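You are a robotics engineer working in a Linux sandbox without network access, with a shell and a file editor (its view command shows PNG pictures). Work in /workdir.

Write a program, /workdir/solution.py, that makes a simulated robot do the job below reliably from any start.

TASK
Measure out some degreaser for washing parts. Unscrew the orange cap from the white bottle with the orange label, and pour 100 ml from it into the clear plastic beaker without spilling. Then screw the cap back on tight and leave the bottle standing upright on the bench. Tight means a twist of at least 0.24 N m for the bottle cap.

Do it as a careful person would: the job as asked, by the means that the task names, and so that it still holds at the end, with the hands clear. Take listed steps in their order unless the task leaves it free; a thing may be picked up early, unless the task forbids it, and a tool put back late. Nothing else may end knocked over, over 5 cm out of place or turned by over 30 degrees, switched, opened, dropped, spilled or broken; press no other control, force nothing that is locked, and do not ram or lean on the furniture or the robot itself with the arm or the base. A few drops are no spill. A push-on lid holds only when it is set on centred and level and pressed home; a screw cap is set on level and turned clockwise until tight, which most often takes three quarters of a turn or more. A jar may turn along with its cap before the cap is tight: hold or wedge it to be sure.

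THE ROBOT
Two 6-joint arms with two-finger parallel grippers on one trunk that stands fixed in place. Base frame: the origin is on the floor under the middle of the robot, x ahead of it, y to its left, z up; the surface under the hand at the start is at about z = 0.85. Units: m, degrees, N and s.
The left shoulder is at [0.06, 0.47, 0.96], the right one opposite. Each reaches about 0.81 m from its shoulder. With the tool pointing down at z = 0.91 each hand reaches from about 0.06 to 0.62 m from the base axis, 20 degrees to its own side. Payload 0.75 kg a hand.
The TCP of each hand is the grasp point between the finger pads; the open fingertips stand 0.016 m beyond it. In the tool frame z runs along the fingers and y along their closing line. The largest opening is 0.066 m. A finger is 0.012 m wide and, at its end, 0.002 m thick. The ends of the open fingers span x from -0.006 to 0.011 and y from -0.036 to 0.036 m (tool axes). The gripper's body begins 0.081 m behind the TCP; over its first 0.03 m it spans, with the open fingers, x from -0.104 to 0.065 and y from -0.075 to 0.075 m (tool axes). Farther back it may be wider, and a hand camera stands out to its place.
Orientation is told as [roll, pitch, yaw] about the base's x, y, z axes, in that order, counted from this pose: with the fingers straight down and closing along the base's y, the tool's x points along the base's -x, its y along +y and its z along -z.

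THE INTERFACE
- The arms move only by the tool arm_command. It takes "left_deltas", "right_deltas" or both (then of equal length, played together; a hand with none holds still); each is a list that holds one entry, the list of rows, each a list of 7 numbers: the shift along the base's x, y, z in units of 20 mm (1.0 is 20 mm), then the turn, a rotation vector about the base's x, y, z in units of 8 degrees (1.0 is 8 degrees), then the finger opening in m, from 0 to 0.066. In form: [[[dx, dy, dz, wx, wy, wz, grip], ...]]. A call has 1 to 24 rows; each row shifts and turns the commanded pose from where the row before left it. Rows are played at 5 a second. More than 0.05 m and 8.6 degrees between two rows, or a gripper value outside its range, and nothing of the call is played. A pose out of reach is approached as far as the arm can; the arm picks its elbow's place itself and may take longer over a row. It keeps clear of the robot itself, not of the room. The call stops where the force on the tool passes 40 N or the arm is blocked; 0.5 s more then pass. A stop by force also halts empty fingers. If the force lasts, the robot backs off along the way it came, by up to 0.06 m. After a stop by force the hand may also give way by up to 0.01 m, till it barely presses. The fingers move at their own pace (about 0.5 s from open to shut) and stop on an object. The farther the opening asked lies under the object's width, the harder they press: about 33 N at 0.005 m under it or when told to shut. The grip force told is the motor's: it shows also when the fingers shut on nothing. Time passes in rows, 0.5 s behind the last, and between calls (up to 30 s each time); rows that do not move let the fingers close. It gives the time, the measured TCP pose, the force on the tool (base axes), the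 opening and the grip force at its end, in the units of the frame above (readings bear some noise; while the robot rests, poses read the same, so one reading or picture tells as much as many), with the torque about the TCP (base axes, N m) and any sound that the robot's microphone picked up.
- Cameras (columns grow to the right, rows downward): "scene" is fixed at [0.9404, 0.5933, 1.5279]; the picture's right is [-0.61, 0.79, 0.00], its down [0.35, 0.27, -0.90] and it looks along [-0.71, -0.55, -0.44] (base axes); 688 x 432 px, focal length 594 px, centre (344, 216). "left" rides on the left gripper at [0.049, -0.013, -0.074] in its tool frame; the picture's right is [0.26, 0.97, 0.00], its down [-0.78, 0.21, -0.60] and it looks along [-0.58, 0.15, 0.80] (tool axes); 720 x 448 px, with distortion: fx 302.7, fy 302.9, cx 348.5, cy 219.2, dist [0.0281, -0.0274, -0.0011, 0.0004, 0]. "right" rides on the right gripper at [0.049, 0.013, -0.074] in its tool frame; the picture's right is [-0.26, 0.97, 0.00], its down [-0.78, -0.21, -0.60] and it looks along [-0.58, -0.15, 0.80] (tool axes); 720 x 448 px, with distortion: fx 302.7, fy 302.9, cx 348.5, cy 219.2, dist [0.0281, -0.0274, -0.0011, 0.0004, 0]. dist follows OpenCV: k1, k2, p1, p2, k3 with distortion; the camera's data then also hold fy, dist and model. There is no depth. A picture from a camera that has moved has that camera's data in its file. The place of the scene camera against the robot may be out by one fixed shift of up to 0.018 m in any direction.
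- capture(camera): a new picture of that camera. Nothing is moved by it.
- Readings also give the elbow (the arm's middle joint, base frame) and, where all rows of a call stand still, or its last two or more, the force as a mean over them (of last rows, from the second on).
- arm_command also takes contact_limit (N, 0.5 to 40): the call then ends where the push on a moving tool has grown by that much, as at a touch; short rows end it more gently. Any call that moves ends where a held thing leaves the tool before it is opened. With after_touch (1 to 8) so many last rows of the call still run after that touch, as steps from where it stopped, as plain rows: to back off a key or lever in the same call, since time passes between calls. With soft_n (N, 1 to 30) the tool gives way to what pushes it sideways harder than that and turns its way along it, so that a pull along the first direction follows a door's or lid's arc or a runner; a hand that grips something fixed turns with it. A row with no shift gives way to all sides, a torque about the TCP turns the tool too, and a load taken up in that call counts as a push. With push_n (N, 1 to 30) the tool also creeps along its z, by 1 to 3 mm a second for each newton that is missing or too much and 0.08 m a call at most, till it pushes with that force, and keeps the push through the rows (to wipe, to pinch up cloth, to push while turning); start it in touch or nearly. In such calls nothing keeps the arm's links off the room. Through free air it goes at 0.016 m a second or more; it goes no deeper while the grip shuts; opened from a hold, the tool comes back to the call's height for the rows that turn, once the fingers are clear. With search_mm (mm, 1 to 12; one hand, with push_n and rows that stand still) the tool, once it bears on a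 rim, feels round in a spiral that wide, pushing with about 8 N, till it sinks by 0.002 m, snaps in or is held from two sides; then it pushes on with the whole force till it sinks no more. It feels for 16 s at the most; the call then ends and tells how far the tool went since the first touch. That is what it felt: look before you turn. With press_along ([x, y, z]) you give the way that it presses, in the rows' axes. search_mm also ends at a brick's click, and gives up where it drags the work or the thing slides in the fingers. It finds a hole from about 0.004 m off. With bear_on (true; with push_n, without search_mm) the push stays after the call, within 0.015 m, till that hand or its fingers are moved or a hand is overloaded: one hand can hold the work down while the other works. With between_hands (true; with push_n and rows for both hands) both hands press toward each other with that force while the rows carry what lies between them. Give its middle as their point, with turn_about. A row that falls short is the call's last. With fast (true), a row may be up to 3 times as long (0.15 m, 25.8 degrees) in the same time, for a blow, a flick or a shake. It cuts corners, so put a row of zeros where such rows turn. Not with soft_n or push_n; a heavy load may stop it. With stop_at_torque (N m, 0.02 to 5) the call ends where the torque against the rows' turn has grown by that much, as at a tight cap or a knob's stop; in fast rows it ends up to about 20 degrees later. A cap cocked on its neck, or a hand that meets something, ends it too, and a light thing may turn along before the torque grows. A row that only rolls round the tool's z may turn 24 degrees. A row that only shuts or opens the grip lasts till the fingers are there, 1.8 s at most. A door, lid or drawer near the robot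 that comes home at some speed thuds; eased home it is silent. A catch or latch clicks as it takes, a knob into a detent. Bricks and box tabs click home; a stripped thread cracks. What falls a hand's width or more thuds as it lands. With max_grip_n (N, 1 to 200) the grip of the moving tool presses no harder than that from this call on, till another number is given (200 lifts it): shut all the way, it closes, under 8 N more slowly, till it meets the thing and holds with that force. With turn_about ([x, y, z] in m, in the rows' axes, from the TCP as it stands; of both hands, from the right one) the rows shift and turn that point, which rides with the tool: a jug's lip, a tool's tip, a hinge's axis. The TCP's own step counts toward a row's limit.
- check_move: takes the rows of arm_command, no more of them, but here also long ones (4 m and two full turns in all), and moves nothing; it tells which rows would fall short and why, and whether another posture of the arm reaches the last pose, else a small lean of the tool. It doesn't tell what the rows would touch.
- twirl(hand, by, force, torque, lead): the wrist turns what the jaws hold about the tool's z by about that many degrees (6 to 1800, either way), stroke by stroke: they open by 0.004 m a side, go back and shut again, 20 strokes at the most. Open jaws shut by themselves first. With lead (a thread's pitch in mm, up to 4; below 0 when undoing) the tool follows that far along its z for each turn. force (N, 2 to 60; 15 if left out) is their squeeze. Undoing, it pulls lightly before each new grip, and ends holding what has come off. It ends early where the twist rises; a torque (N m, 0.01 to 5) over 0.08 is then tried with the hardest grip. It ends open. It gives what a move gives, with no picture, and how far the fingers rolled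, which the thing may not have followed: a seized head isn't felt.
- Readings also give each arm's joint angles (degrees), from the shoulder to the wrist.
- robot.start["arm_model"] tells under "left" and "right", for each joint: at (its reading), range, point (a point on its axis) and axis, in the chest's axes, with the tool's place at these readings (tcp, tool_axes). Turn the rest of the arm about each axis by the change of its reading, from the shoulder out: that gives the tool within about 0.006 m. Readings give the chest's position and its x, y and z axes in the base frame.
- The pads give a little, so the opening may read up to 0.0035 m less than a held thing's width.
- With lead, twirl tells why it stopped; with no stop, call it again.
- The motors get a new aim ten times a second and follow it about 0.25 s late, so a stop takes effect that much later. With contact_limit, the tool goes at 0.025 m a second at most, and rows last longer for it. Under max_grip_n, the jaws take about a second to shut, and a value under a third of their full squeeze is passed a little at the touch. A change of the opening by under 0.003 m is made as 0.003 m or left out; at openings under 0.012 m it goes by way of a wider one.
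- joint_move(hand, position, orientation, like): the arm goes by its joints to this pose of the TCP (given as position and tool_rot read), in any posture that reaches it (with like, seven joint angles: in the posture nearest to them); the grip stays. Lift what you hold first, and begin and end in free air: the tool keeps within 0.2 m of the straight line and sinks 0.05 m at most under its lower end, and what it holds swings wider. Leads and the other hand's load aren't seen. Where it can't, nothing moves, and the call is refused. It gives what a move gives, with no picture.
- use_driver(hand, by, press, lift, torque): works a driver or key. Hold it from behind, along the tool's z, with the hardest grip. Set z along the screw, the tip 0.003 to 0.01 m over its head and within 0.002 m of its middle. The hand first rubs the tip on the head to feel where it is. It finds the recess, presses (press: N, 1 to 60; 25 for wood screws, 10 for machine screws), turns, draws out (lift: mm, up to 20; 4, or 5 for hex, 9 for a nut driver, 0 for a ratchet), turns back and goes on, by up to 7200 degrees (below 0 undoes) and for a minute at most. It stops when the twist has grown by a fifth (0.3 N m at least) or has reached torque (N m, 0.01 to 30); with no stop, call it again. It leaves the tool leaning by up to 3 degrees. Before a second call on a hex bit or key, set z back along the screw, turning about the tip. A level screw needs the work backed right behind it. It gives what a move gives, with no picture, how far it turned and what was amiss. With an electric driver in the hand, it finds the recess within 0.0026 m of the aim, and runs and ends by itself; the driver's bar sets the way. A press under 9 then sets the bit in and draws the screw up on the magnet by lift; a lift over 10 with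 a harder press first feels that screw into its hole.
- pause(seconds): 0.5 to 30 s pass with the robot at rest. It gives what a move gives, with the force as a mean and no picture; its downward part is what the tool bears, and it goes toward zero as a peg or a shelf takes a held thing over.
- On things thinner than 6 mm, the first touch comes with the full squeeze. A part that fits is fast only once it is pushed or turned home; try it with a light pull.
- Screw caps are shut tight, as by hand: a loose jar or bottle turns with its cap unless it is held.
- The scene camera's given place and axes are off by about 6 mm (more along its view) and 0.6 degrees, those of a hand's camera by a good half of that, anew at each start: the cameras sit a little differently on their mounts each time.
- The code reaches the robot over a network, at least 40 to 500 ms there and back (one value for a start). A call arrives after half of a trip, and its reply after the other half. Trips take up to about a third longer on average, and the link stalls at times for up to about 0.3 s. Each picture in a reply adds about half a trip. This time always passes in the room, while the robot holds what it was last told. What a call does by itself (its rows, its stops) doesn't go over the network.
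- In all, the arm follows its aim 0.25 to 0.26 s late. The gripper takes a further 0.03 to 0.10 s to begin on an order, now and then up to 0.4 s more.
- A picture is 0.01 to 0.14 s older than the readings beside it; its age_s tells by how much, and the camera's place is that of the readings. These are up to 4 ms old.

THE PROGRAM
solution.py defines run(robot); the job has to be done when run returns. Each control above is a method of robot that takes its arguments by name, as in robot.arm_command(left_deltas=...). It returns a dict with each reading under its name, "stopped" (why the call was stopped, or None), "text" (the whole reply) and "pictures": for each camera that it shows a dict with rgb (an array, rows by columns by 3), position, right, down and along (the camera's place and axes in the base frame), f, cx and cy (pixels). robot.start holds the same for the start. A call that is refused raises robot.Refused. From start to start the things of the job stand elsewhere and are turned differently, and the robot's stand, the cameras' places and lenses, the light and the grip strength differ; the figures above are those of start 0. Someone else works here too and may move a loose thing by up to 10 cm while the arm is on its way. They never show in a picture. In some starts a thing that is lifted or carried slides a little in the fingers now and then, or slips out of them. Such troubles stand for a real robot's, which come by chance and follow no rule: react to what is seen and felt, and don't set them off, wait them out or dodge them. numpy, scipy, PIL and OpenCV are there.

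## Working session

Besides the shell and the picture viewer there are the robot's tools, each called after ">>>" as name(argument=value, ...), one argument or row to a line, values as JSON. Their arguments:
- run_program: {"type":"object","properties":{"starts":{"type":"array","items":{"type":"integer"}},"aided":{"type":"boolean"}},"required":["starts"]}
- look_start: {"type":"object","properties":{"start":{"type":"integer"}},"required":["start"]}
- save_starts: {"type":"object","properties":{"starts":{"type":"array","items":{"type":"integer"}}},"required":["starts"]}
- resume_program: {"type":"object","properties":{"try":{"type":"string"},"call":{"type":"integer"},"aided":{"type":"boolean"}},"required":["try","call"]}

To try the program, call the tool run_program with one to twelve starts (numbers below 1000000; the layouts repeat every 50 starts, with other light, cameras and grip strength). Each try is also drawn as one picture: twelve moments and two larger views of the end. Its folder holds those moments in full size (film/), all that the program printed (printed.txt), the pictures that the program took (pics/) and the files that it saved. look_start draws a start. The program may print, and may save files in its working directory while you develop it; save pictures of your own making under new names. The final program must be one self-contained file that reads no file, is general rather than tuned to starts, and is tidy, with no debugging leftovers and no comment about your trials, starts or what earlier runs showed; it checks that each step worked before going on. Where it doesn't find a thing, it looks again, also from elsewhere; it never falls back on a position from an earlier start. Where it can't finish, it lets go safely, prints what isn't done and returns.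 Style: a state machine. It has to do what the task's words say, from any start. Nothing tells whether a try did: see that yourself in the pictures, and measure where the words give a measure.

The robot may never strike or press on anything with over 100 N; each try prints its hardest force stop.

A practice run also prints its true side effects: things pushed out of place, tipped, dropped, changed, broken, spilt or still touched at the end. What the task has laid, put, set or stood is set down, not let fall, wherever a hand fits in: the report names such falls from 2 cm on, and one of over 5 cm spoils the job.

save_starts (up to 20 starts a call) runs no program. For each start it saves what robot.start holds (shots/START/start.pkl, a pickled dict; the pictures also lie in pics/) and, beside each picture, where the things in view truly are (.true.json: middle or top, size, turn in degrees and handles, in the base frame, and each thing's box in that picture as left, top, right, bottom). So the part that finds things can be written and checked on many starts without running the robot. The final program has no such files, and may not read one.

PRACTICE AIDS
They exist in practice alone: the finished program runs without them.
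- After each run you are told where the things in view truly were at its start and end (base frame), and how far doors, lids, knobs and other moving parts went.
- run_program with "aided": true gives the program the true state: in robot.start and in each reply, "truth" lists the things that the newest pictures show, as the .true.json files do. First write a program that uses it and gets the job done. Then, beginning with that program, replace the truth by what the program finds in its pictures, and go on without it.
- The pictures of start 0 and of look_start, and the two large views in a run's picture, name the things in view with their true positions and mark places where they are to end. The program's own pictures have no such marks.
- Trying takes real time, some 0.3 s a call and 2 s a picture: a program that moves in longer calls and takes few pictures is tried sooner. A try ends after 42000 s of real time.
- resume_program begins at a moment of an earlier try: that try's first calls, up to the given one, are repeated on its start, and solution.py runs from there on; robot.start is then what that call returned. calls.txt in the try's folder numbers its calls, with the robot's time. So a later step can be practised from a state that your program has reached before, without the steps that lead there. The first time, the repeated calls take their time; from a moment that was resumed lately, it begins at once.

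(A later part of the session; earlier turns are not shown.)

```bash
cd /workdir && cat src/a_head.py src/e_arms.py && cat dev/hook.py dev/mk.sh dev/which.py dev/e16.py
```

```text
"""Pour 100 ml of degreaser from the capped bottle into the beaker, then close the bottle.

The right hand holds and tips the bottle. The left hand works the cap, and its camera
watches the level. The arms' readings are some degrees off, so every fine move is made
from what the camera of a hand sees. Lengths are in m, angles in degrees, volumes in ml.
"""
import math
from collections import Counter
from contextlib import suppress
from functools import cache, cached_property, partial
from itertools import product

import cv2
import numpy as np
from scipy.ndimage import gaussian_filter1d
from scipy.optimize import least_squares
from scipy.spatial.transform import Rotation

UP = np.array([0.0, 0.0, 1.0])
BENCH, BENCH_FACE = 0.85, 0.03
DOSE = 100.0

# The things are solids of revolution: (height over the foot, radius).
BODY = ((0.0, 0.0308), (0.004, 0.0338), (0.126, 0.0338), (0.132, 0.0328), (0.163, 0.0156))
RING = ((0.1707, 0.0166), (0.1727, 0.0166))
NECK = ((0.1727, 0.014), (0.188, 0.014))
CAP = ((0.175, 0.017), (0.190, 0.017), (0.191, 0.016))
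BODY_RADIUS, MOUTH, BORE, CAP_MIDDLE, CAP_TOP = 0.034, 0.188, 0.0128, 0.183, 0.191
BEAKER = ((0.004, 0.043), (0.090, 0.0435))
BEAKER_TOP = ((0.082, 0.046), (0.090, 0.046))
RIM, RIM_RADIUS = 0.089, 0.042


class Setback(Exception):
    """A step did not work."""


# ---------------------------------------------------------------- geometry

def norm(v):
    return float(np.linalg.norm(v))


def unit(v):
    return np.asarray(v, float) / norm(v)


def turn(vector):
    """Rotation matrix of a rotation vector."""
    return Rotation.from_rotvec(np.asarray(vector, float), degrees=True).as_matrix()


def turn_of(matrix):
    return Rotation.from_matrix(matrix).as_rotvec(degrees=True)


def swing(a, b):
    """The least rotation that takes direction a to direction b."""
    axis = np.cross(a, b)
    return turn(axis / max(norm(axis), 1e-9) * angle(a, b))


def angle(a, b):
    return math.degrees(math.atan2(norm(np.cross(a, b)), float(np.dot(a, b))))


def heading(degrees):
    return np.array([math.cos(math.radians(degrees)), math.sin(math.radians(degrees)), 0.0])


def bearing(v):
    return math.degrees(math.atan2(v[1], v[0]))


def circle(height, radius, count=48):
    a = np.linspace(0, 2 * np.pi, count, endpoint=False)
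    return np.c_[radius * np.cos(a), radius * np.sin(a), np.full(count, height)]


def finger(side, width):
    """The corners of a finger in the tool's frame."""
    sections = ((0.016, 0.006, 0.003), (-0.030, 0.016, 0.024), (-0.062, 0.024, 0.045))
    return np.array([(x, side * (width / 2 + y), z) for z, half, thick in sections for x in (-half, half) for y in (0, thick)])


class Pose:
    """A place p and axes R. For a thing, p is the middle of its foot and z its axis."""

    def __init__(self, p, R=None):
        self.p = np.array(p, float)
        self.R = np.eye(3) if R is None else np.array(R, float)

    def __matmul__(self, other):
        return Pose(self.place(other.p), self.R @ other.R)

    @property
    def axis(self):
        return self.R[:, 2]

    @property
    def inverse(self):
        return Pose(-self.R.T @ self.p, self.R.T)

    def place(self, local):
        return np.asarray(local, float) @ self.R.T + self.p

    def at(self, height):
        return self.p + height * self.axis

    def shifted(self, by):
        return Pose(self.p + by, self.R)

    def turned(self, rotation, about=None):
        about = self.p if about is None else about
        return Pose(about + rotation @ (self.p - about), rotation @ self.R)


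# ---------------------------------------------------------------- arms

SHOULDER = {"left": np.array([0.06, 0.47, 0.96]), "right": np.array([0.06, -0.47, 0.96])}
UPPER_ARM, FOREARM, HAND, ELBOW_SET = 0.3059, 0.300, 0.200, 11.31
JOINT_LIMITS = np.array([(-175, 175), (-104, 70), (-90, 90), (22, 178), (-175, 175), (-105, 126), (-175, 175)])
WRIST_BEND = {"left": 1, "right": -1}
DOWN = np.diag([-1.0, 1.0, -1.0])
OPEN = 0.066


def pointing(azimuth, pitch, roll=0.0):
    """Tool axes with the fingers toward 'azimuth', 'pitch' below level, rolled about their own line."""
    return turn(azimuth * UP) @ turn([0, pitch - 90, 0]) @ DOWN @ turn(roll * UP)


def told(axes):
    """Tool axes as the robot tells them: roll, pitch and yaw."""
    m = axes @ DOWN
    yaw = bearing(m[:, 0])
    m = turn(-yaw * UP) @ m
    return [bearing([m[1, 1], -m[1, 2]]), bearing([m[0, 0], -m[2, 0]]), yaw]


def joints_for(side, pose):
    """The joint angles at a tool pose, in the posture that this arm works in; None if out of reach."""
    wrist = pose.at(-HAND) - SHOULDER[side]
    cosine = (wrist @ wrist - UPPER_ARM ** 2 - FOREARM ** 2) / (2 * UPPER_ARM * FOREARM)
    if abs(cosine) > 1:
        return None
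    elbow = math.acos(cosine)
    upper = angle(wrist, UP) - math.degrees(math.atan2(FOREARM * math.sin(elbow), UPPER_ARM + FOREARM * cosine))
    forearm = turn(bearing(wrist) * UP) @ turn([0, upper + math.degrees(elbow), 0])
    hand = forearm.T @ pose.R
    twist, bend, roll = bearing(hand[:, 2]), angle(hand[:, 2], UP), bearing(hand[2] * [-1, 1, 0])
    if WRIST_BEND[side] < 0:
        twist, bend, roll = twist + 180, -bend, roll + 180
    mirror = -WRIST_BEND[side]
    angles = [mirror * bearing(wrist), upper - ELBOW_SET, 0, math.degrees(elbow) + ELBOW_SET, mirror * twist, bend, mirror * roll]
    return (np.array(angles) + 180) % 360 - 180


def pose_at(side, angles):
    """The tool's pose at some joint angles."""
    swivel, twist, roll = -WRIST_BEND[side] * angles[[0, 4, 6]]
    upper_arm = turn(swivel * UP) @ turn([0, angles[1] + ELBOW_SET, 0])
    forearm = upper_arm @ turn([0, angles[3] - ELBOW_SET, 0])
    hand = forearm @ turn(twist * UP) @ turn([0, angles[5], 0]) @ turn(roll * UP)
    return Pose(SHOULDER[side] + (UPPER_ARM * upper_arm + FOREARM * forearm + HAND * hand) @ UP, hand)


def room(side, pose):
    """Degrees left at a tool pose to the nearest joint limit, or to a straight wrist, where the arm sticks."""
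    angles = joints_for(side, pose)
    if angles is None:
        return -90.0
    return min((angles - JOINT_LIMITS[:, 0]).min(), (JOINT_LIMITS[:, 1] - angles).min(),
               abs(angles[5]) - 6, 110 - abs(angles[4]))


def between(a, b, count):
    """Poses along the straight way from a to b."""
    spin = turn_of(b.R @ a.R.T)
    return [Pose(a.p + t * (b.p - a.p), turn(t * spin) @ a.R) for t in np.linspace(0, 1, count)]


def strides(shift, spin, pace):
    """A move as rows of (shift, spin) that go 'pace' at most."""
    count = math.ceil(max(norm(shift) / pace, norm(spin) / min(8.0, 400 * pace), 1))
    return [(np.divide(shift, count), np.divide(spin, count))] * count


class Arm:
    """One arm. Its soft joints leave the tool off its aim, so goals are reached by the readings."""

    def __init__(self, rig, side):
        self.rig, self.side = rig, side
        self.aim = self.pose
        self.opening = OPEN if self.read("grip_force") < 5 else 0.0
        self.camera_error, self.camera_known = np.zeros(3), 0.5

    def read(self, name):
        return self.rig.readings[f"{self.side}_{name}"]

    @property
    def pose(self):
        return Pose(self.read("position"), Rotation.from_euler("xyz", self.read("tool_rot"), degrees=True).as_matrix() @ DOWN)

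    @property
    def width(self):
        return self.read("gripper_width")

    @property
    def wrist(self):
        return self.read("joint angles")[6]

    @property
    def twist(self):
        """The torque against a clockwise roll."""
        return -float(np.dot(self.read("ft_torque"), self.pose.axis))

    def holds(self, widths):
        return self.opening == 0 and widths[0] < self.width < widths[1]

    def look(self, settle=0.5):
        """A picture of this hand's camera, whose true place is taken from where it sees the open fingers."""
        if settle:
            self.rig.call("pause", seconds=settle)
        picture, tool = self.rig.picture(self.side), self.pose
        if self.camera_known < 0.85 and self.opening == OPEN and self.width > OPEN - 0.0005:
            error, known = camera_error(View(picture), tool)
            if known > self.camera_known:
                self.camera_error, self.camera_known = error, known
        return View({**picture, "position": picture["position"] + tool.R @ self.camera_error}, tool, self.width)

    def follow(self, steps, **options):
        """Shifts and turns the aim by a (shift, spin) for each row. False if the arm was stopped or fell short."""
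        rows = [[float(x) for x in (*np.divide(shift, 0.02), *np.divide(spin, 8), self.opening)] for shift, spin in steps]
        for done in range(0, len(rows), 24):
            reply = self.rig.call("arm_command", **{f"{self.side}_deltas": [rows[done:done + 24]]}, **options)
            if reply["stopped"] or "out of reach" in reply["text"] and np.any(steps):
                self.aim = self.pose
                return False
        for shift, spin in steps:
            self.aim = self.aim.turned(turn(spin)).shifted(shift)
        return True

    def play(self, shift, spin, count, **options):
        return self.follow([(np.divide(shift, count), np.divide(spin, count))] * count, **options)

    def nudge(self, shift, spin=(0.0, 0.0, 0.0), pace=0.01):
        """Moves the aim by 'pace' a row at most."""
        return self.follow(strides(shift, spin, pace))

    def go(self, goal, pace=0.02, within=0.004, tries=4):
        """Goes straight to a pose in free air, till the readings lie within so much of it. The aim leads only so far."""
        for _ in range(tries):
            shift, spin = goal.p - self.pose.p, turn_of(goal.R @ self.pose.R.T)
            if norm(shift) < within and norm(spin) < 400 * within:
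                break
            aim = np.clip(self.aim.p + shift, goal.p - [0.03, 0.03, 0.015], goal.p + [0.03, 0.03, 0.08])
            if not self.nudge(aim - self.aim.p, spin, pace):
                raise Setback(f"the {self.side} arm was stopped on its way")

    def rise(self, height):
        """Goes straight up. The aim has to lead by some centimetres before the shoulder's friction gives."""
        goal = self.pose.p[2] + height
        while self.pose.p[2] < goal - 0.003:
            lead = self.aim.p[2] - self.pose.p[2]
            if lead > 0.075 or not self.nudge(np.clip(goal - self.pose.p[2], 0.006, 0.02) * UP, pace=0.005):
                self.ease(min(self.aim.p[2] - self.pose.p[2], 0.04))
                raise Setback(f"the {self.side} hand does not rise")

    def settle(self, goal, within):
        """Goes to a pose till at least its height is right. The arm sticks and jumps, so that may take several goes."""
        for _ in range(10):
            self.go(goal, 0.004, 0.0, 1)
            if abs(goal.p[2] - self.pose.p[2]) < within:
                break

    def ease(self, lead):
        """Sets the aim so far over the tool, so that it neither presses nor pulls much."""
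        self.nudge((self.pose.p[2] + lead - self.aim.p[2]) * UP, pace=0.006)

    def land(self):
        """Lowers what the hand holds, without turning it, till the hand no longer follows its aim."""
        heights, axes = [self.pose.p[2]], self.pose.R
        while len(heights) < 30:
            self.nudge(-0.006 * UP, 0.6 * turn_of(axes @ self.pose.R.T), 0.003)
            heights.append(self.pose.p[2])
            lead = 0.012 if heights[0] - heights[-1] > 0.005 else -0.016
            if len(heights) > 2 and heights[-3] - heights[-1] < 0.003 and self.aim.p[2] < heights[-1] + lead:
                return
        raise Setback(f"the {self.side} hand does not feel the bench")

    def flex(self, shift):
        """The step that moves the tool sideways by the wrist alone, whose light joints follow finer than the arm's."""
        lever = HAND * self.aim.axis
        spin = np.degrees(np.cross(lever, shift)) / HAND ** 2
        return np.cross(np.radians(spin), lever), spin

    def steer(self, shift):
        """Moves the tool a little sideways, till the readings have gone that far or something holds it."""
        goal, asked = self.pose.p + shift, np.zeros(3)
        for _ in range(6):
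            step = self.flex(goal - self.pose.p)
            if norm(step[0]) < 0.0005 or norm(asked) > norm(shift) + 0.002:
                break
            self.follow([step])
            asked += step[0]

    def rub(self, shift, advance, count=18):
        """Moves sideways and along the tool's z, rolling to and fro so that what it holds slides rather than sticks."""
        step, spin = self.flex(shift / count)
        self.follow([(step + self.aim.axis * advance / count, spin + self.aim.axis * (8 if row % 6 < 3 else -8)) for row in range(count)])

    def roll(self, degrees, advance=0.0, rate=20.0, **options):
        """Turns the wrist alone about the tool's z and moves along it."""
        return self.play(advance * self.aim.axis, degrees * self.aim.axis, math.ceil(abs(degrees) / rate) or 1, **options)

    def swing_to(self, goal):
        """Goes with all joints turning evenly, so that the wrist unwinds and none meets its end. Friction may read as a push."""
        end = joints_for(self.side, goal)
        if end is None:
            raise Setback(f"the {self.side} arm does not reach that far")
        for pace in (0.03, 0.012):
            start = np.array(self.read("joint angles"))
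            legs = np.linspace(start, end, math.ceil(abs(end - start).max() / 20) + 2)
            poses = [self.aim] + [pose_at(self.side, angles) for angles in legs[1:]]
            if self.follow([row for a, b in zip(poses, poses[1:]) for row in strides(b.p - a.p, turn_of(b.R @ a.R.T), pace)]):
                return
        raise Setback(f"the {self.side} arm was stopped on its way")

    def flip_to(self, goal):
        """Gets the wrist into its working posture on the way to a pose."""
        reply = self.rig.call("joint_move", hand=self.side, position=goal.p.tolist(), orientation=told(goal.R),
                              like=joints_for(self.side, goal).tolist())
        self.aim = self.pose if reply["stopped"] else goal
        if reply["stopped"]:
            raise Setback(f"the {self.side} arm was stopped on its way")

    def grip(self, opening):
        self.opening = opening
        self.play(np.zeros(3), np.zeros(3), 3)


class Rig:
    """The robot with its latest readings."""

    def __init__(self, robot):
        self.robot, self.readings = robot, dict(robot.start)
        self.left, self.right = Arm(self, "left"), Arm(self, "right")

    def call(self, name, **arguments):
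        try:
            reply = getattr(self.robot, name)(**arguments)
        except self.robot.Refused as refusal:
            raise Setback(f"{name} was refused: {refusal}") from None
        self.readings.update(reply)
        return reply

    @property
    def time(self):
        return self.readings["time_s"]

    def picture(self, camera):
        return self.call("capture", camera=camera)["pictures"][camera]

    def scene(self):
        return View(self.picture("scene"))


# ======== dev hook
import pickle, time, builtins
_log=open('log.txt','w')
def say(*a): builtins.print(*a,file=_log,flush=True)
def print(*a): say('PRINT',*a); builtins.print(JOB.rig.n,*a)
np.set_printoptions(precision=4, suppress=True, linewidth=220)
TRUTH={}; PICS=[0]; HEARD=set()
_call=Rig.call
def call(self,name,**a):
    try: r=_call(self,name,**a)
    except Setback as e: say('  !! refused',e); raise
    self.n=getattr(self,'n',0)+1
    if name=='capture': PICS[0]+=1
    if 'truth' in r: TRUTH.update({t['name']:t for t in r['truth']})
    if r.get('stopped') or 'out of reach' in r['text']: say(f'  [{self.n}] !!',name,[l for l in r['text'].split('\n') if 'stop' in l or 'reach' in l])
    for l in r['text'].split('\n'):
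        if any(w in l for w in('sound','heard','microph')): say(f'  [{self.n}] ~~',l)
    return r
Rig.call=call
def tr():
    return ' '.join(f"{n[-3:]}={TRUTH[n]['centre']}/{TRUTH[n]['tilt']}/{TRUTH[n]['yaw']:.0f}" for n in ('degreaser bottle','bottle cap','wash beaker') if n in TRUTH)
def st(arm): return f"{arm.side} p={arm.pose.p} aim-p={np.round((arm.aim.p-arm.pose.p)*1000)} w={arm.width} q={arm.read('joint angles')}"
def log(job,*a): say(f"[{getattr(job.rig,'n',0)} t={job.rig.readings['time_s']}]",*a)
def lit(v):
    if isinstance(v,Pose): return f'Pose({v.p.tolist()},{v.R.tolist()})'
    if isinstance(v,np.ndarray): return f'np.array({np.round(v.astype(float),3).tolist() if v.size>100 else v.tolist()})'.replace('nan','np.nan')
    if isinstance(v,(np.floating,np.bool_,np.integer)): return repr(v.item())
    if isinstance(v,(list,tuple)): return '['+','.join(map(lit,v))+']'
    if isinstance(v,Counter): return f'Counter({dict(v)})'
    if isinstance(v,dict): return '{'+','.join(f'{k!r}:{lit(x)}' for k,x in v.items())+'}'
    return repr(v) if isinstance(v,(int,float,str,bool)) else 'None'
def save(job,tag):
    d={'job':{k:v for k,v in vars(job).items() if k not in('rig','left','right')},'n':job.rig.n,'tag':tag}
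    for a in(job.left,job.right): d[a.side]={k:v for k,v in vars(a).items() if k!='rig'}
    d['readings']={k:v for k,v in job.rig.readings.items() if k.startswith(('left_','right_','time_s'))}
    open(f'state_{job.rig.n}.txt','w').write(lit(d))
    say(f'== {job.rig.n} t={job.rig.readings["time_s"]} {tag}')
def wrap(name,after=None,state=False):
    f=getattr(Job,name)
    def g(self,*a,**k):
        if state: save(self,name)
        try: r=f(self,*a,**k)
        except Setback as e:
            if state: log(self,'SETBACK',e,st(self.left),st(self.right),tr())
            raise
        if after and after(self,r): log(self,name,after(self,r))
        return r
    g.__name__=name; setattr(Job,name,g)
RESUME=None
def job_for(robot):
    global JOB
    if RESUME: robot.start={**RESUME['readings'],**robot.start}
    j=JOB=Job(robot); j.rig.n=0
    if 'truth' in robot.start: TRUTH.update({t['name']:t for t in robot.start['truth']})
    if RESUME:
        vars(j).update(RESUME['job']); vars(j.left).update(RESUME['left']); vars(j.right).update(RESUME['right']); j.rig.n=RESUME['n']
        first=getattr(j,RESUME['tag']); real=j.survey
        def survey(): del j.survey; return first
        j.survey=survey
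    return j
for _n in 'survey approach fetch straddle grasp regrip bring centre unscrew carry take_aim follow_beaker pour resume top_up put_back offer seat retake tighten inspect let_go take_stock give_up'.split(): wrap(_n,None,True)
wrap('survey',lambda j,r:f'{j.bottle.p} {j.beaker_at} {tr()}')
wrap('hover',lambda j,r:f'err={r*1000:.1f} cap={j.bottle.at(CAP_MIDDLE)} ax={j.bottle.axis[:2]} {tr()}')
wrap('look_round',lambda j,r:f'{j.beaker_at} to_room={j.to_room} bench={j.bench:.4f} edge={j.edge:.3f} gap={j.bottle.p[0]-j.edge:.3f} {tr()}')
wrap('note_standing',lambda j,r:f'held={j.held.p[0]*1000:.1f} b={j.bottle.p} {st(j.right)} {tr()}')
wrap('haul',lambda j,r:st(j.right))
wrap('sight_spout',lambda j,r:f'{r} sup={np.round(SUP[-1],2)} pic={PICS[0]}' if not r or j.tilt<60 else '')
wrap('sight_cap',lambda j,r:f'in tool {j.left.pose.inverse.place(r.at(CAP_TOP))*1000} {(j.left.pose.R.T@r.axis)[:2]} cam={j.left.camera_known:.2f} sup={np.round(SUP[-1],2)} {st(j.left)}')
wrap('take_cap',lambda j,r:f'{st(j.left)} gf={j.left.read("grip_force")} {tr()}')
wrap('sight_mouth',lambda j,r:f'cap {j.cap.at(CAP_TOP)*1000} {j.cap.axis[:2]} mouth in cap {(j.left.pose@j.cap).inverse.place(j.mouth.at(MOUTH))*1000} {((j.left.pose@j.cap).R.T@j.mouth.axis)[:2]} {tr()}')
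wrap('gauge',lambda j,r:f'tilt {j.tilt:.1f}/{angle((j.right.pose@j.held).axis,UP):.1f} V={r:.1f} sup={np.round(SUP[-1],2)} cap={np.round(j.cap.at(CAP_TOP)*1000,1)} edge={EDGE[-1]:.4f} off={np.round(1000*(j.right.pose.p-j.over_beaker(j.tilt).p))} rim={j.rim} w={j.right.width}')
wrap('lift',lambda j,r:st(j.right))
wrap('hook',lambda j,r:f'gap={j.cap_gap()*1000:.1f} {st(j.left)}')
wrap('pull_cap',lambda j,r:f'{r} {st(j.left)}')
wrap('tighten',lambda j,r:f'turned={j.turned:.0f} idle={j.idle:.2f} {np.round(TW[-20:],2)} w={j.left.width} {tr()}')
wrap('take_aim',lambda j,r:f'way={j.way:.0f} rim={j.rim} dry={np.round(np.nanmedian(j.dry,1)[::14],2) if np.ndim(j.dry) else 0} {tr()}')
RATIO=[0];EDGE=[0];TW=[]
SUP=[0]
_rf=refind
def refind(*a,**k):
    r=_rf(*a,**k); SUP.append(r[1]); return r
_vo=volume_of
def volume_of(tint):
    v=_vo(tint); t=tint[:,np.isfinite(tint).all(0)]
    EDGE.append((-gaussian_filter1d(np.median(t,1),4,order=1,mode="nearest")*(LEVELS>POOL_FLOOR+.003)).max())
    np.save(f'tint_{JOB.rig.n}.npy',tint.astype(np.float16)); return v
_roll=Arm.roll
def roll(self,d,*a,**k):
    r=_roll(self,d,*a,**k)
    if self.side=='left' and d==1.5: TW.append(self.twist)
    return r
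Arm.roll=roll
_land=Arm.land
def land(self):
    a=st(self); _land(self); say('   land from',a[:60],'to',st(self)[:60])
Arm.land=land
def run(robot): job_for(robot).run()
def par(h):
    t=-h.p@h.axis; return f'h={t*1000:.1f} at={np.round(h.at(t)*1000,1)} lean={np.degrees(h.axis[2]):.1f} side={np.degrees(h.axis[1]):.1f}'
_fh=find_hold
def find_hold(v,capped):
    r=_fh(v,capped); log(JOB,'find_hold',r and (par(r),np.round([support(v,v.tool@r,[c]) for c in held_bottle(v,v.tool@r,capped)],2)),'was',par(JOB.held),'w',JOB.right.width,JOB.girth); return r
wrap('lean',lambda j,r:f'{np.round(r,1)} |{norm(r):.1f}| {st(j.right)} {tr()}')
_fl=find_leaning
def find_leaning(v,g,h,c):
    r=_fl(v,g,h,c); log(JOB,'find_leaning',r and np.round([support(v,r,[k]) for k in leaning_bottle(v,r,c)],2)); return r
_cp=cap_play
def cap_play(v,b):
    r=_cp(v,b); log(JOB,'cap_play',r*1000,'in tool',v.tool.inverse.place(b.at(CAP_TOP))*1000,tr()); return r
#!/bin/bash
cat /workdir/src/*.py "$@" > /workdir/solution.py

PLACES={0: [0.462, -0.044], 1: [0.439, 0.112], 2: [0.408, 0.056], 3: [0.497, 0.041], 4: [0.351, 0.096], 5: [0.38, 0.169], 6: [0.463, 0.0], 7: [0.476, 0.086], 8: [0.487, -0.032], 9: [0.425, 0.138], 10: [0.469, 0.051], 11: [0.469, 0.12], 12: [0.367, 0.067], 13: [0.549, 0.072], 14: [0.461, 0.126], 15: [0.458, 0.063], 16: [0.405, 0.064], 17: [0.396, 0.041], 18: [0.398, -0.019], 19: [0.384, 0.208], 20: [0.495, 0.096], 21: [0.39, 0.014], 22: [0.526, 0.085], 23: [0.416, 0.073], 24: [0.415, 0.135], 25: [0.456, 0.132], 26: [0.442, 0.093], 27: [0.441, 0.167], 28: [0.495, 0.157], 29: [0.436, 0.18]}
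def which(): return min(PLACES,key=lambda s:norm(np.subtract(PLACES[s],TRUTH['degreaser bottle']['centre'][:2])))
def dump(j):
    R=j.right; rim=j.rim.copy(); straight=bearing(rim-SHOULDER['right'])
    def g(az,h,pitch=55): return Pose(rim+(h-RIM)*UP+.042*heading(az-90),pointing(az,pitch))
    az=max(straight+np.arange(-60,61,5),key=lambda a:min(room('right',g(a,h,p)) for h,p in((.08,55),(.16,55),(.25,0))))
    def jm(p): j.rig.call('joint_move',hand='right',position=p.p.tolist(),orientation=told(p.R)); R.aim=p
    R.go(R.pose.shifted(.08*UP),.02,.02); jm(g(az,.20)); R.go(g(az,.125),.01,.004); R.look(); j.rig.scene()
    R.go(g(az,.074),.005,.003,3); R.grip(0); j.rig.scene(); log(j,'dump grip',st(R),tr())
    R.rise(.12); jm(g(az,.27,0)); d=175 if R.wrist>0 else -175
    R.roll(d,rate=8); j.rig.call('pause',seconds=2); R.grip(OPEN); j.rig.call('pause',seconds=20); j.rig.scene(); log(j,'dumped',st(R),tr())
def rel(j):
    t=TRUTH; b=np.array(t['degreaser bottle']['centre']); c=np.array(t['bottle cap']['centre']); a=unit(c-b); f=heading(bearing(j.right.pose.axis))
    return f"true lean along={np.degrees(np.arcsin(a@f)):.1f} side={np.degrees(np.arcsin(a@np.cross(UP,f))):.1f} z={b[2]} centre along={(b-j.right.pose.p)@f*1000:.0f} h={(j.right.pose.p[2]-.85)*1000:.0f} w={j.right.width}"
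_fh2=find_hold
def find_hold(v,capped):
    t=time.process_time(); r=_fh2(v,capped); t=time.process_time()-t; JOB.rig.scene(); say('    ',f'{t:.1f}s foot={r and r.p[2]*1000}',rel(JOB)); return r
def run(robot):
    j=job_for(robot); R=j.right; s=which()
    def bring():
        j.rig.scene(); say('BASE',rel(j))
        drags={2:[(.03,-.045),(.02,.035)],8:[(.035,-.03),(.03,.05)],24:[(.02,-.06),(.035,.02)],26:[(.038,-.055),(.01,.03)],1:[(.01,-.035),(.03,.04)],4:[(.03,.03),(.015,-.05)]}[s]
        for up,d in drags:
            try:
                R.grip(OPEN); R.rise(up); R.grip(0.0); R.ease(-.015)
                R.nudge(d*heading(bearing(R.pose.axis)),pace=.006)
                j.check_hold(); j.note_standing(); j.rig.scene(); say('DRAGGED',up,d,rel(j))
                Job.regrip(j); j.rig.scene(); say('AFTER',rel(j))
            except Setback as e: say('FAILED',e); j.rig.scene(); say(rel(j)); break
        return None
    j.bring=bring
    j.run()
```

```bash
cd /workdir && sed -n 300,500p src/g_job.py
```

```text
            self.check_hold()
            pace = 0.006
        self.right.go(goal, pace, 0.008, 3)

    def bring(self):
        """Stands the bottle where the left hand reaches its top from above."""
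        if not self.aloft and self.shifted():
            return self.regrip
        self.look_round()
        to_left = self.to_room if self.to_left is None else self.to_left
        place, azimuth = stand_for(self.bottle.p, self.beaker_at, self.edge, to_left)
        inside = self.bottle.p[0] > self.edge + LEAST_GAP - 0.006 and stretch_to(self.bottle.p + to_left) < MOST_STRETCH + 0.01
        if self.stood and inside and self.clearance(holding(self.bottle, self.azimuth, self.held)) > 0.003:
            place, azimuth = self.bottle.p, self.azimuth
        shift = (place - self.bottle.p) * [1, 1, 0]
        if norm(shift) > 0.005 and not self.aloft:
            self.lift()
        if self.aloft:
            self.bottle = self.bottle.turned(turn((azimuth - self.azimuth) * UP)).shifted(shift)
            self.azimuth = azimuth
            self.set_down()
            return self.bring
        if not self.opened:
            return self.centre
        return self.carry if self.to_pour else self.offer

    def set_down(self):
        """Carries the bottle to its stand, just over the bench or high where the beaker is in the way, and lands it."""
        self.check_hold()
        start, low = self.right.pose, holding(self.bottle.shifted(0.02 * UP), self.azimuth, self.held)
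        if start.p[2] > low.p[2] + 0.04 or min(map(self.clearance, between(start, low, 8))) < 0.012:
            high = low.shifted((RIM + 0.02) * UP)
            self.haul(start.shifted(max(high.p[2] - start.p[2], 0) * UP), 0.01)
            self.haul(high, 0.015)
            self.haul(low.shifted(0.025 * UP), 0.008)
        else:
            self.haul(low, 0.015)
        self.right.land()
        self.check_hold()
        self.note_standing()
        self.stood = True

    # ------------------------------------------------------------ taking the cap off

    def in_line(self, bottle, height):
        """The left tool's pose on the bottle's axis at some height, rolled as it is now."""
        now = self.left.pose
        return Pose(bottle.at(height), swing(now.axis, -bottle.axis) @ now.R)

    def sight_cap(self, guess):
        seen = track_cap(self.left.look(), guess)
        if seen is None:
            raise Setback("the left hand does not see the cap")
        self.mouth = seen
        return seen

    def centre(self):
        """Brings the open left hand over the cap."""
        place = np.r_[(self.bottle.p + (self.to_room if self.to_left is None else self.to_left))[:2], BENCH]
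        azimuth = bearing(place - SHOULDER["left"])
        self.left.swing_to(Pose(place + (CAP_TOP + 0.075) * UP - 0.02 * heading(azimuth), pointing(azimuth, 82)))
        seen = self.sight_cap(Pose(place))
        known, self.to_left = self.to_left is not None, seen.at(CAP_TOP) - CAP_TOP * UP - self.bottle.p
        if not known and room("left", self.in_line(seen, CAP_TOP + 0.04)) < 12:
            self.stood = False
            return self.bring
        self.left.go(self.in_line(seen, CAP_TOP + 0.04), 0.015, 0.004)
        return self.unscrew if self.to_pour else self.retake

    def close_in(self):
        """Gets the open left fingers round the cap, deep enough to keep it but short of the ring under it."""
        left, seen = self.left, self.mouth
        for tries_left in reversed(range(9)):
            seen = self.sight_cap(seen)
            goal = self.in_line(seen, CAP_TOP + CAP_GRIP)
            miss = left.pose.inverse.place(goal.p)
            slack = 1 if tries_left > 1 else 2
            if miss[2] > 0.027:
                left.go(self.in_line(seen, CAP_TOP + 0.022), 0.01, 0.003)
            elif abs(miss[2]) > slack * CAP_PLAY or norm(miss[:2]) > 0.005 or angle(goal.axis, left.pose.axis) > slack * 1.3:
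                left.settle(goal, 0.002)
            elif norm(miss[:2]) > slack * 0.0015:
                left.steer(goal.p - left.pose.p)
            else:
                return seen
        raise Setback("the left hand does not get round the cap")

    def take_cap(self, wrist):
        """Shuts the left hand on the cap, along the bottle's axis and with the wrist at some angle."""
        left, self.cap = self.left, None
        if left.opening != OPEN:
            left.grip(OPEN)
        left.roll(left.wrist - wrist)
        seen = self.close_in()
        cap = left.pose.inverse @ seen
        left.grip(0.0)
        if not left.holds(CAP_WIDTHS):
            raise Setback("the left hand missed the cap")
        self.cap = cap

    def pull_cap(self):
        """Lifts the cap gently. Where it holds on to the bottle, the hand goes back down."""
        left = self.left
        start, bottle_height = left.pose, self.right.pose.p[2]
        for _ in range(8):
            left.nudge(-0.008 * start.axis, pace=0.004)
            if self.right.pose.p[2] > bottle_height + 0.004 or not left.holds(CAP_WIDTHS):
                break
            if left.pose.p[2] > start.p[2] + 0.02:
                self.opened, self.mouth = True, start @ self.cap
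                self.sight_mouth(0.008)
                left.go(left.pose.shifted(0.04 * UP), 0.015, 0.015)
                return True
        if left.holds(CAP_WIDTHS):
            left.go(start, 0.005, 0.002)
        return False

    def unscrew(self):
        """Turns the cap as far as the wrist goes. If it doesn't come off then, it gets another turn."""
        self.take_cap(-WRIST_END)
        self.left.roll(-2 * WRIST_END, -0.0025, 15)
        if not self.pull_cap():
            return self.unscrew
        return self.carry if self.to_pour else self.offer

    def past_cap(self, settle=0.5):
        """A picture of the left camera, with the cap in the fingers masked out. Notes where the cap has shifted."""
        view = self.left.look(settle)
        if not self.left.holds(CAP_WIDTHS):
            raise Setback("the cap is not in the left hand")
        fingers, view.hidden = view.hidden, np.zeros_like(view.hidden)
        cap, (sure,) = refind(view, view.tool @ self.cap, loose_cap, CAP_MIDDLE, 0.003, 1.0)
        if sure > 0.5:
            self.cap = self.cap.shifted(view.tool.inverse.place(cap.at(CAP_MIDDLE)) - self.cap.at(CAP_MIDDLE))
        if sure < 0.7:
            other, (surer,) = refind(view, view.tool @ self.cap, loose_cap, CAP_MIDDLE, 0.012, 20)
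            if surer > max(sure + 0.05, 0.65):
                cap, self.cap = other, view.tool.inverse @ other
        view.hidden = fingers
        view.hide(cap.place(surface(CAP)), 2)
        return view

    def sight_mouth(self, slide):
        seen = track_open_bottle(self.past_cap(), self.mouth, slide)
        if seen is None:
            raise Setback("the left hand does not see the open bottle")
        self.mouth = seen

    # ------------------------------------------------------------ pouring

    def over_beaker(self, tilt, rise=0.0):
        return tipped(self.rim, self.way, tilt, self.held).shifted(rise * UP)

    def carry(self):
        """Takes the open bottle upright to a place over the beaker."""
        self.left.swing_to(PARK)
        self.look_round()
        self.rim = np.array([*self.beaker_at[:2], self.bottle.p[2] + RIM])
        self.way = pour_way(self.rim, self.held, self.edge)
        self.lift()
        start, goal = self.right.pose, self.over_beaker(0, 0.035)
        self.haul(Pose([*(start.p - 0.015 * unit(start.p - SHOULDER["right"]))[:2], goal.p[2]], start.R), 0.01)
        self.need_hold()
        self.haul(goal, 0.015)
        return self.take_aim

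    def sight_beaker(self, view, still):
        """Finds the beaker anew. If it is farther off than 'still' it has been moved, and the rim's place follows."""
        seen = track_beaker(view, self.beaker)
        if seen is None:
            raise Setback("the left hand does not see the beaker")
        shift, self.beaker = (seen.at(RIM) - self.beaker.at(RIM)) * [1, 1, 0], seen
        if norm(shift) > still:
            self.rim, self.beaker_at, self.dry = self.rim + shift, self.beaker_at + shift, 0.0
        return norm(shift) > still

    def sight_spout(self, view, *slides):
        """Measures the rim's place from the bottle's mouth, if the picture shows it."""
        read, level = self.right.pose @ self.held, swing(UP, self.beaker.axis)
        guess = read.turned(level, self.rim).shifted(self.beaker.at(RIM) - self.rim)
        for slide in slides if view.shows(view.project(guess.at(MOUTH)), 15) else ():
            seen, (ring, white, *_) = refind(view, guess, open_bottle, MOUTH, slide)
            if ring > 0.7 and white > 0.5:
                self.rim = read.at(MOUTH) - level.T @ (seen.at(MOUTH) - self.beaker.at(RIM))
                return True
        return False

    def take_aim(self):
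        """Tilts the bottle short of pouring and sets it over the beaker, as one picture shows both."""
        self.beaker = Pose([*(self.beaker_at + self.to_room)[:2], BENCH])
        self.left.swing_to(lookout(self.beaker.at(0.075), 0.37, 36))
        if self.sight_beaker(self.past_cap(), 0.045):
            return self.follow_beaker
        for tilt in (20, 40, SAFE_TILT):
            self.tilt = tilt
            self.right.go(self.over_beaker(tilt, 0.025), 0.012, 0.008, 2)
        self.held = find_hold(self.right.look(), False) or self.held
        self.need_hold()
        sightings, still = 0, 0.015
        for elevation in (30, 37, 25, 33):
            view = self.past_cap()
```

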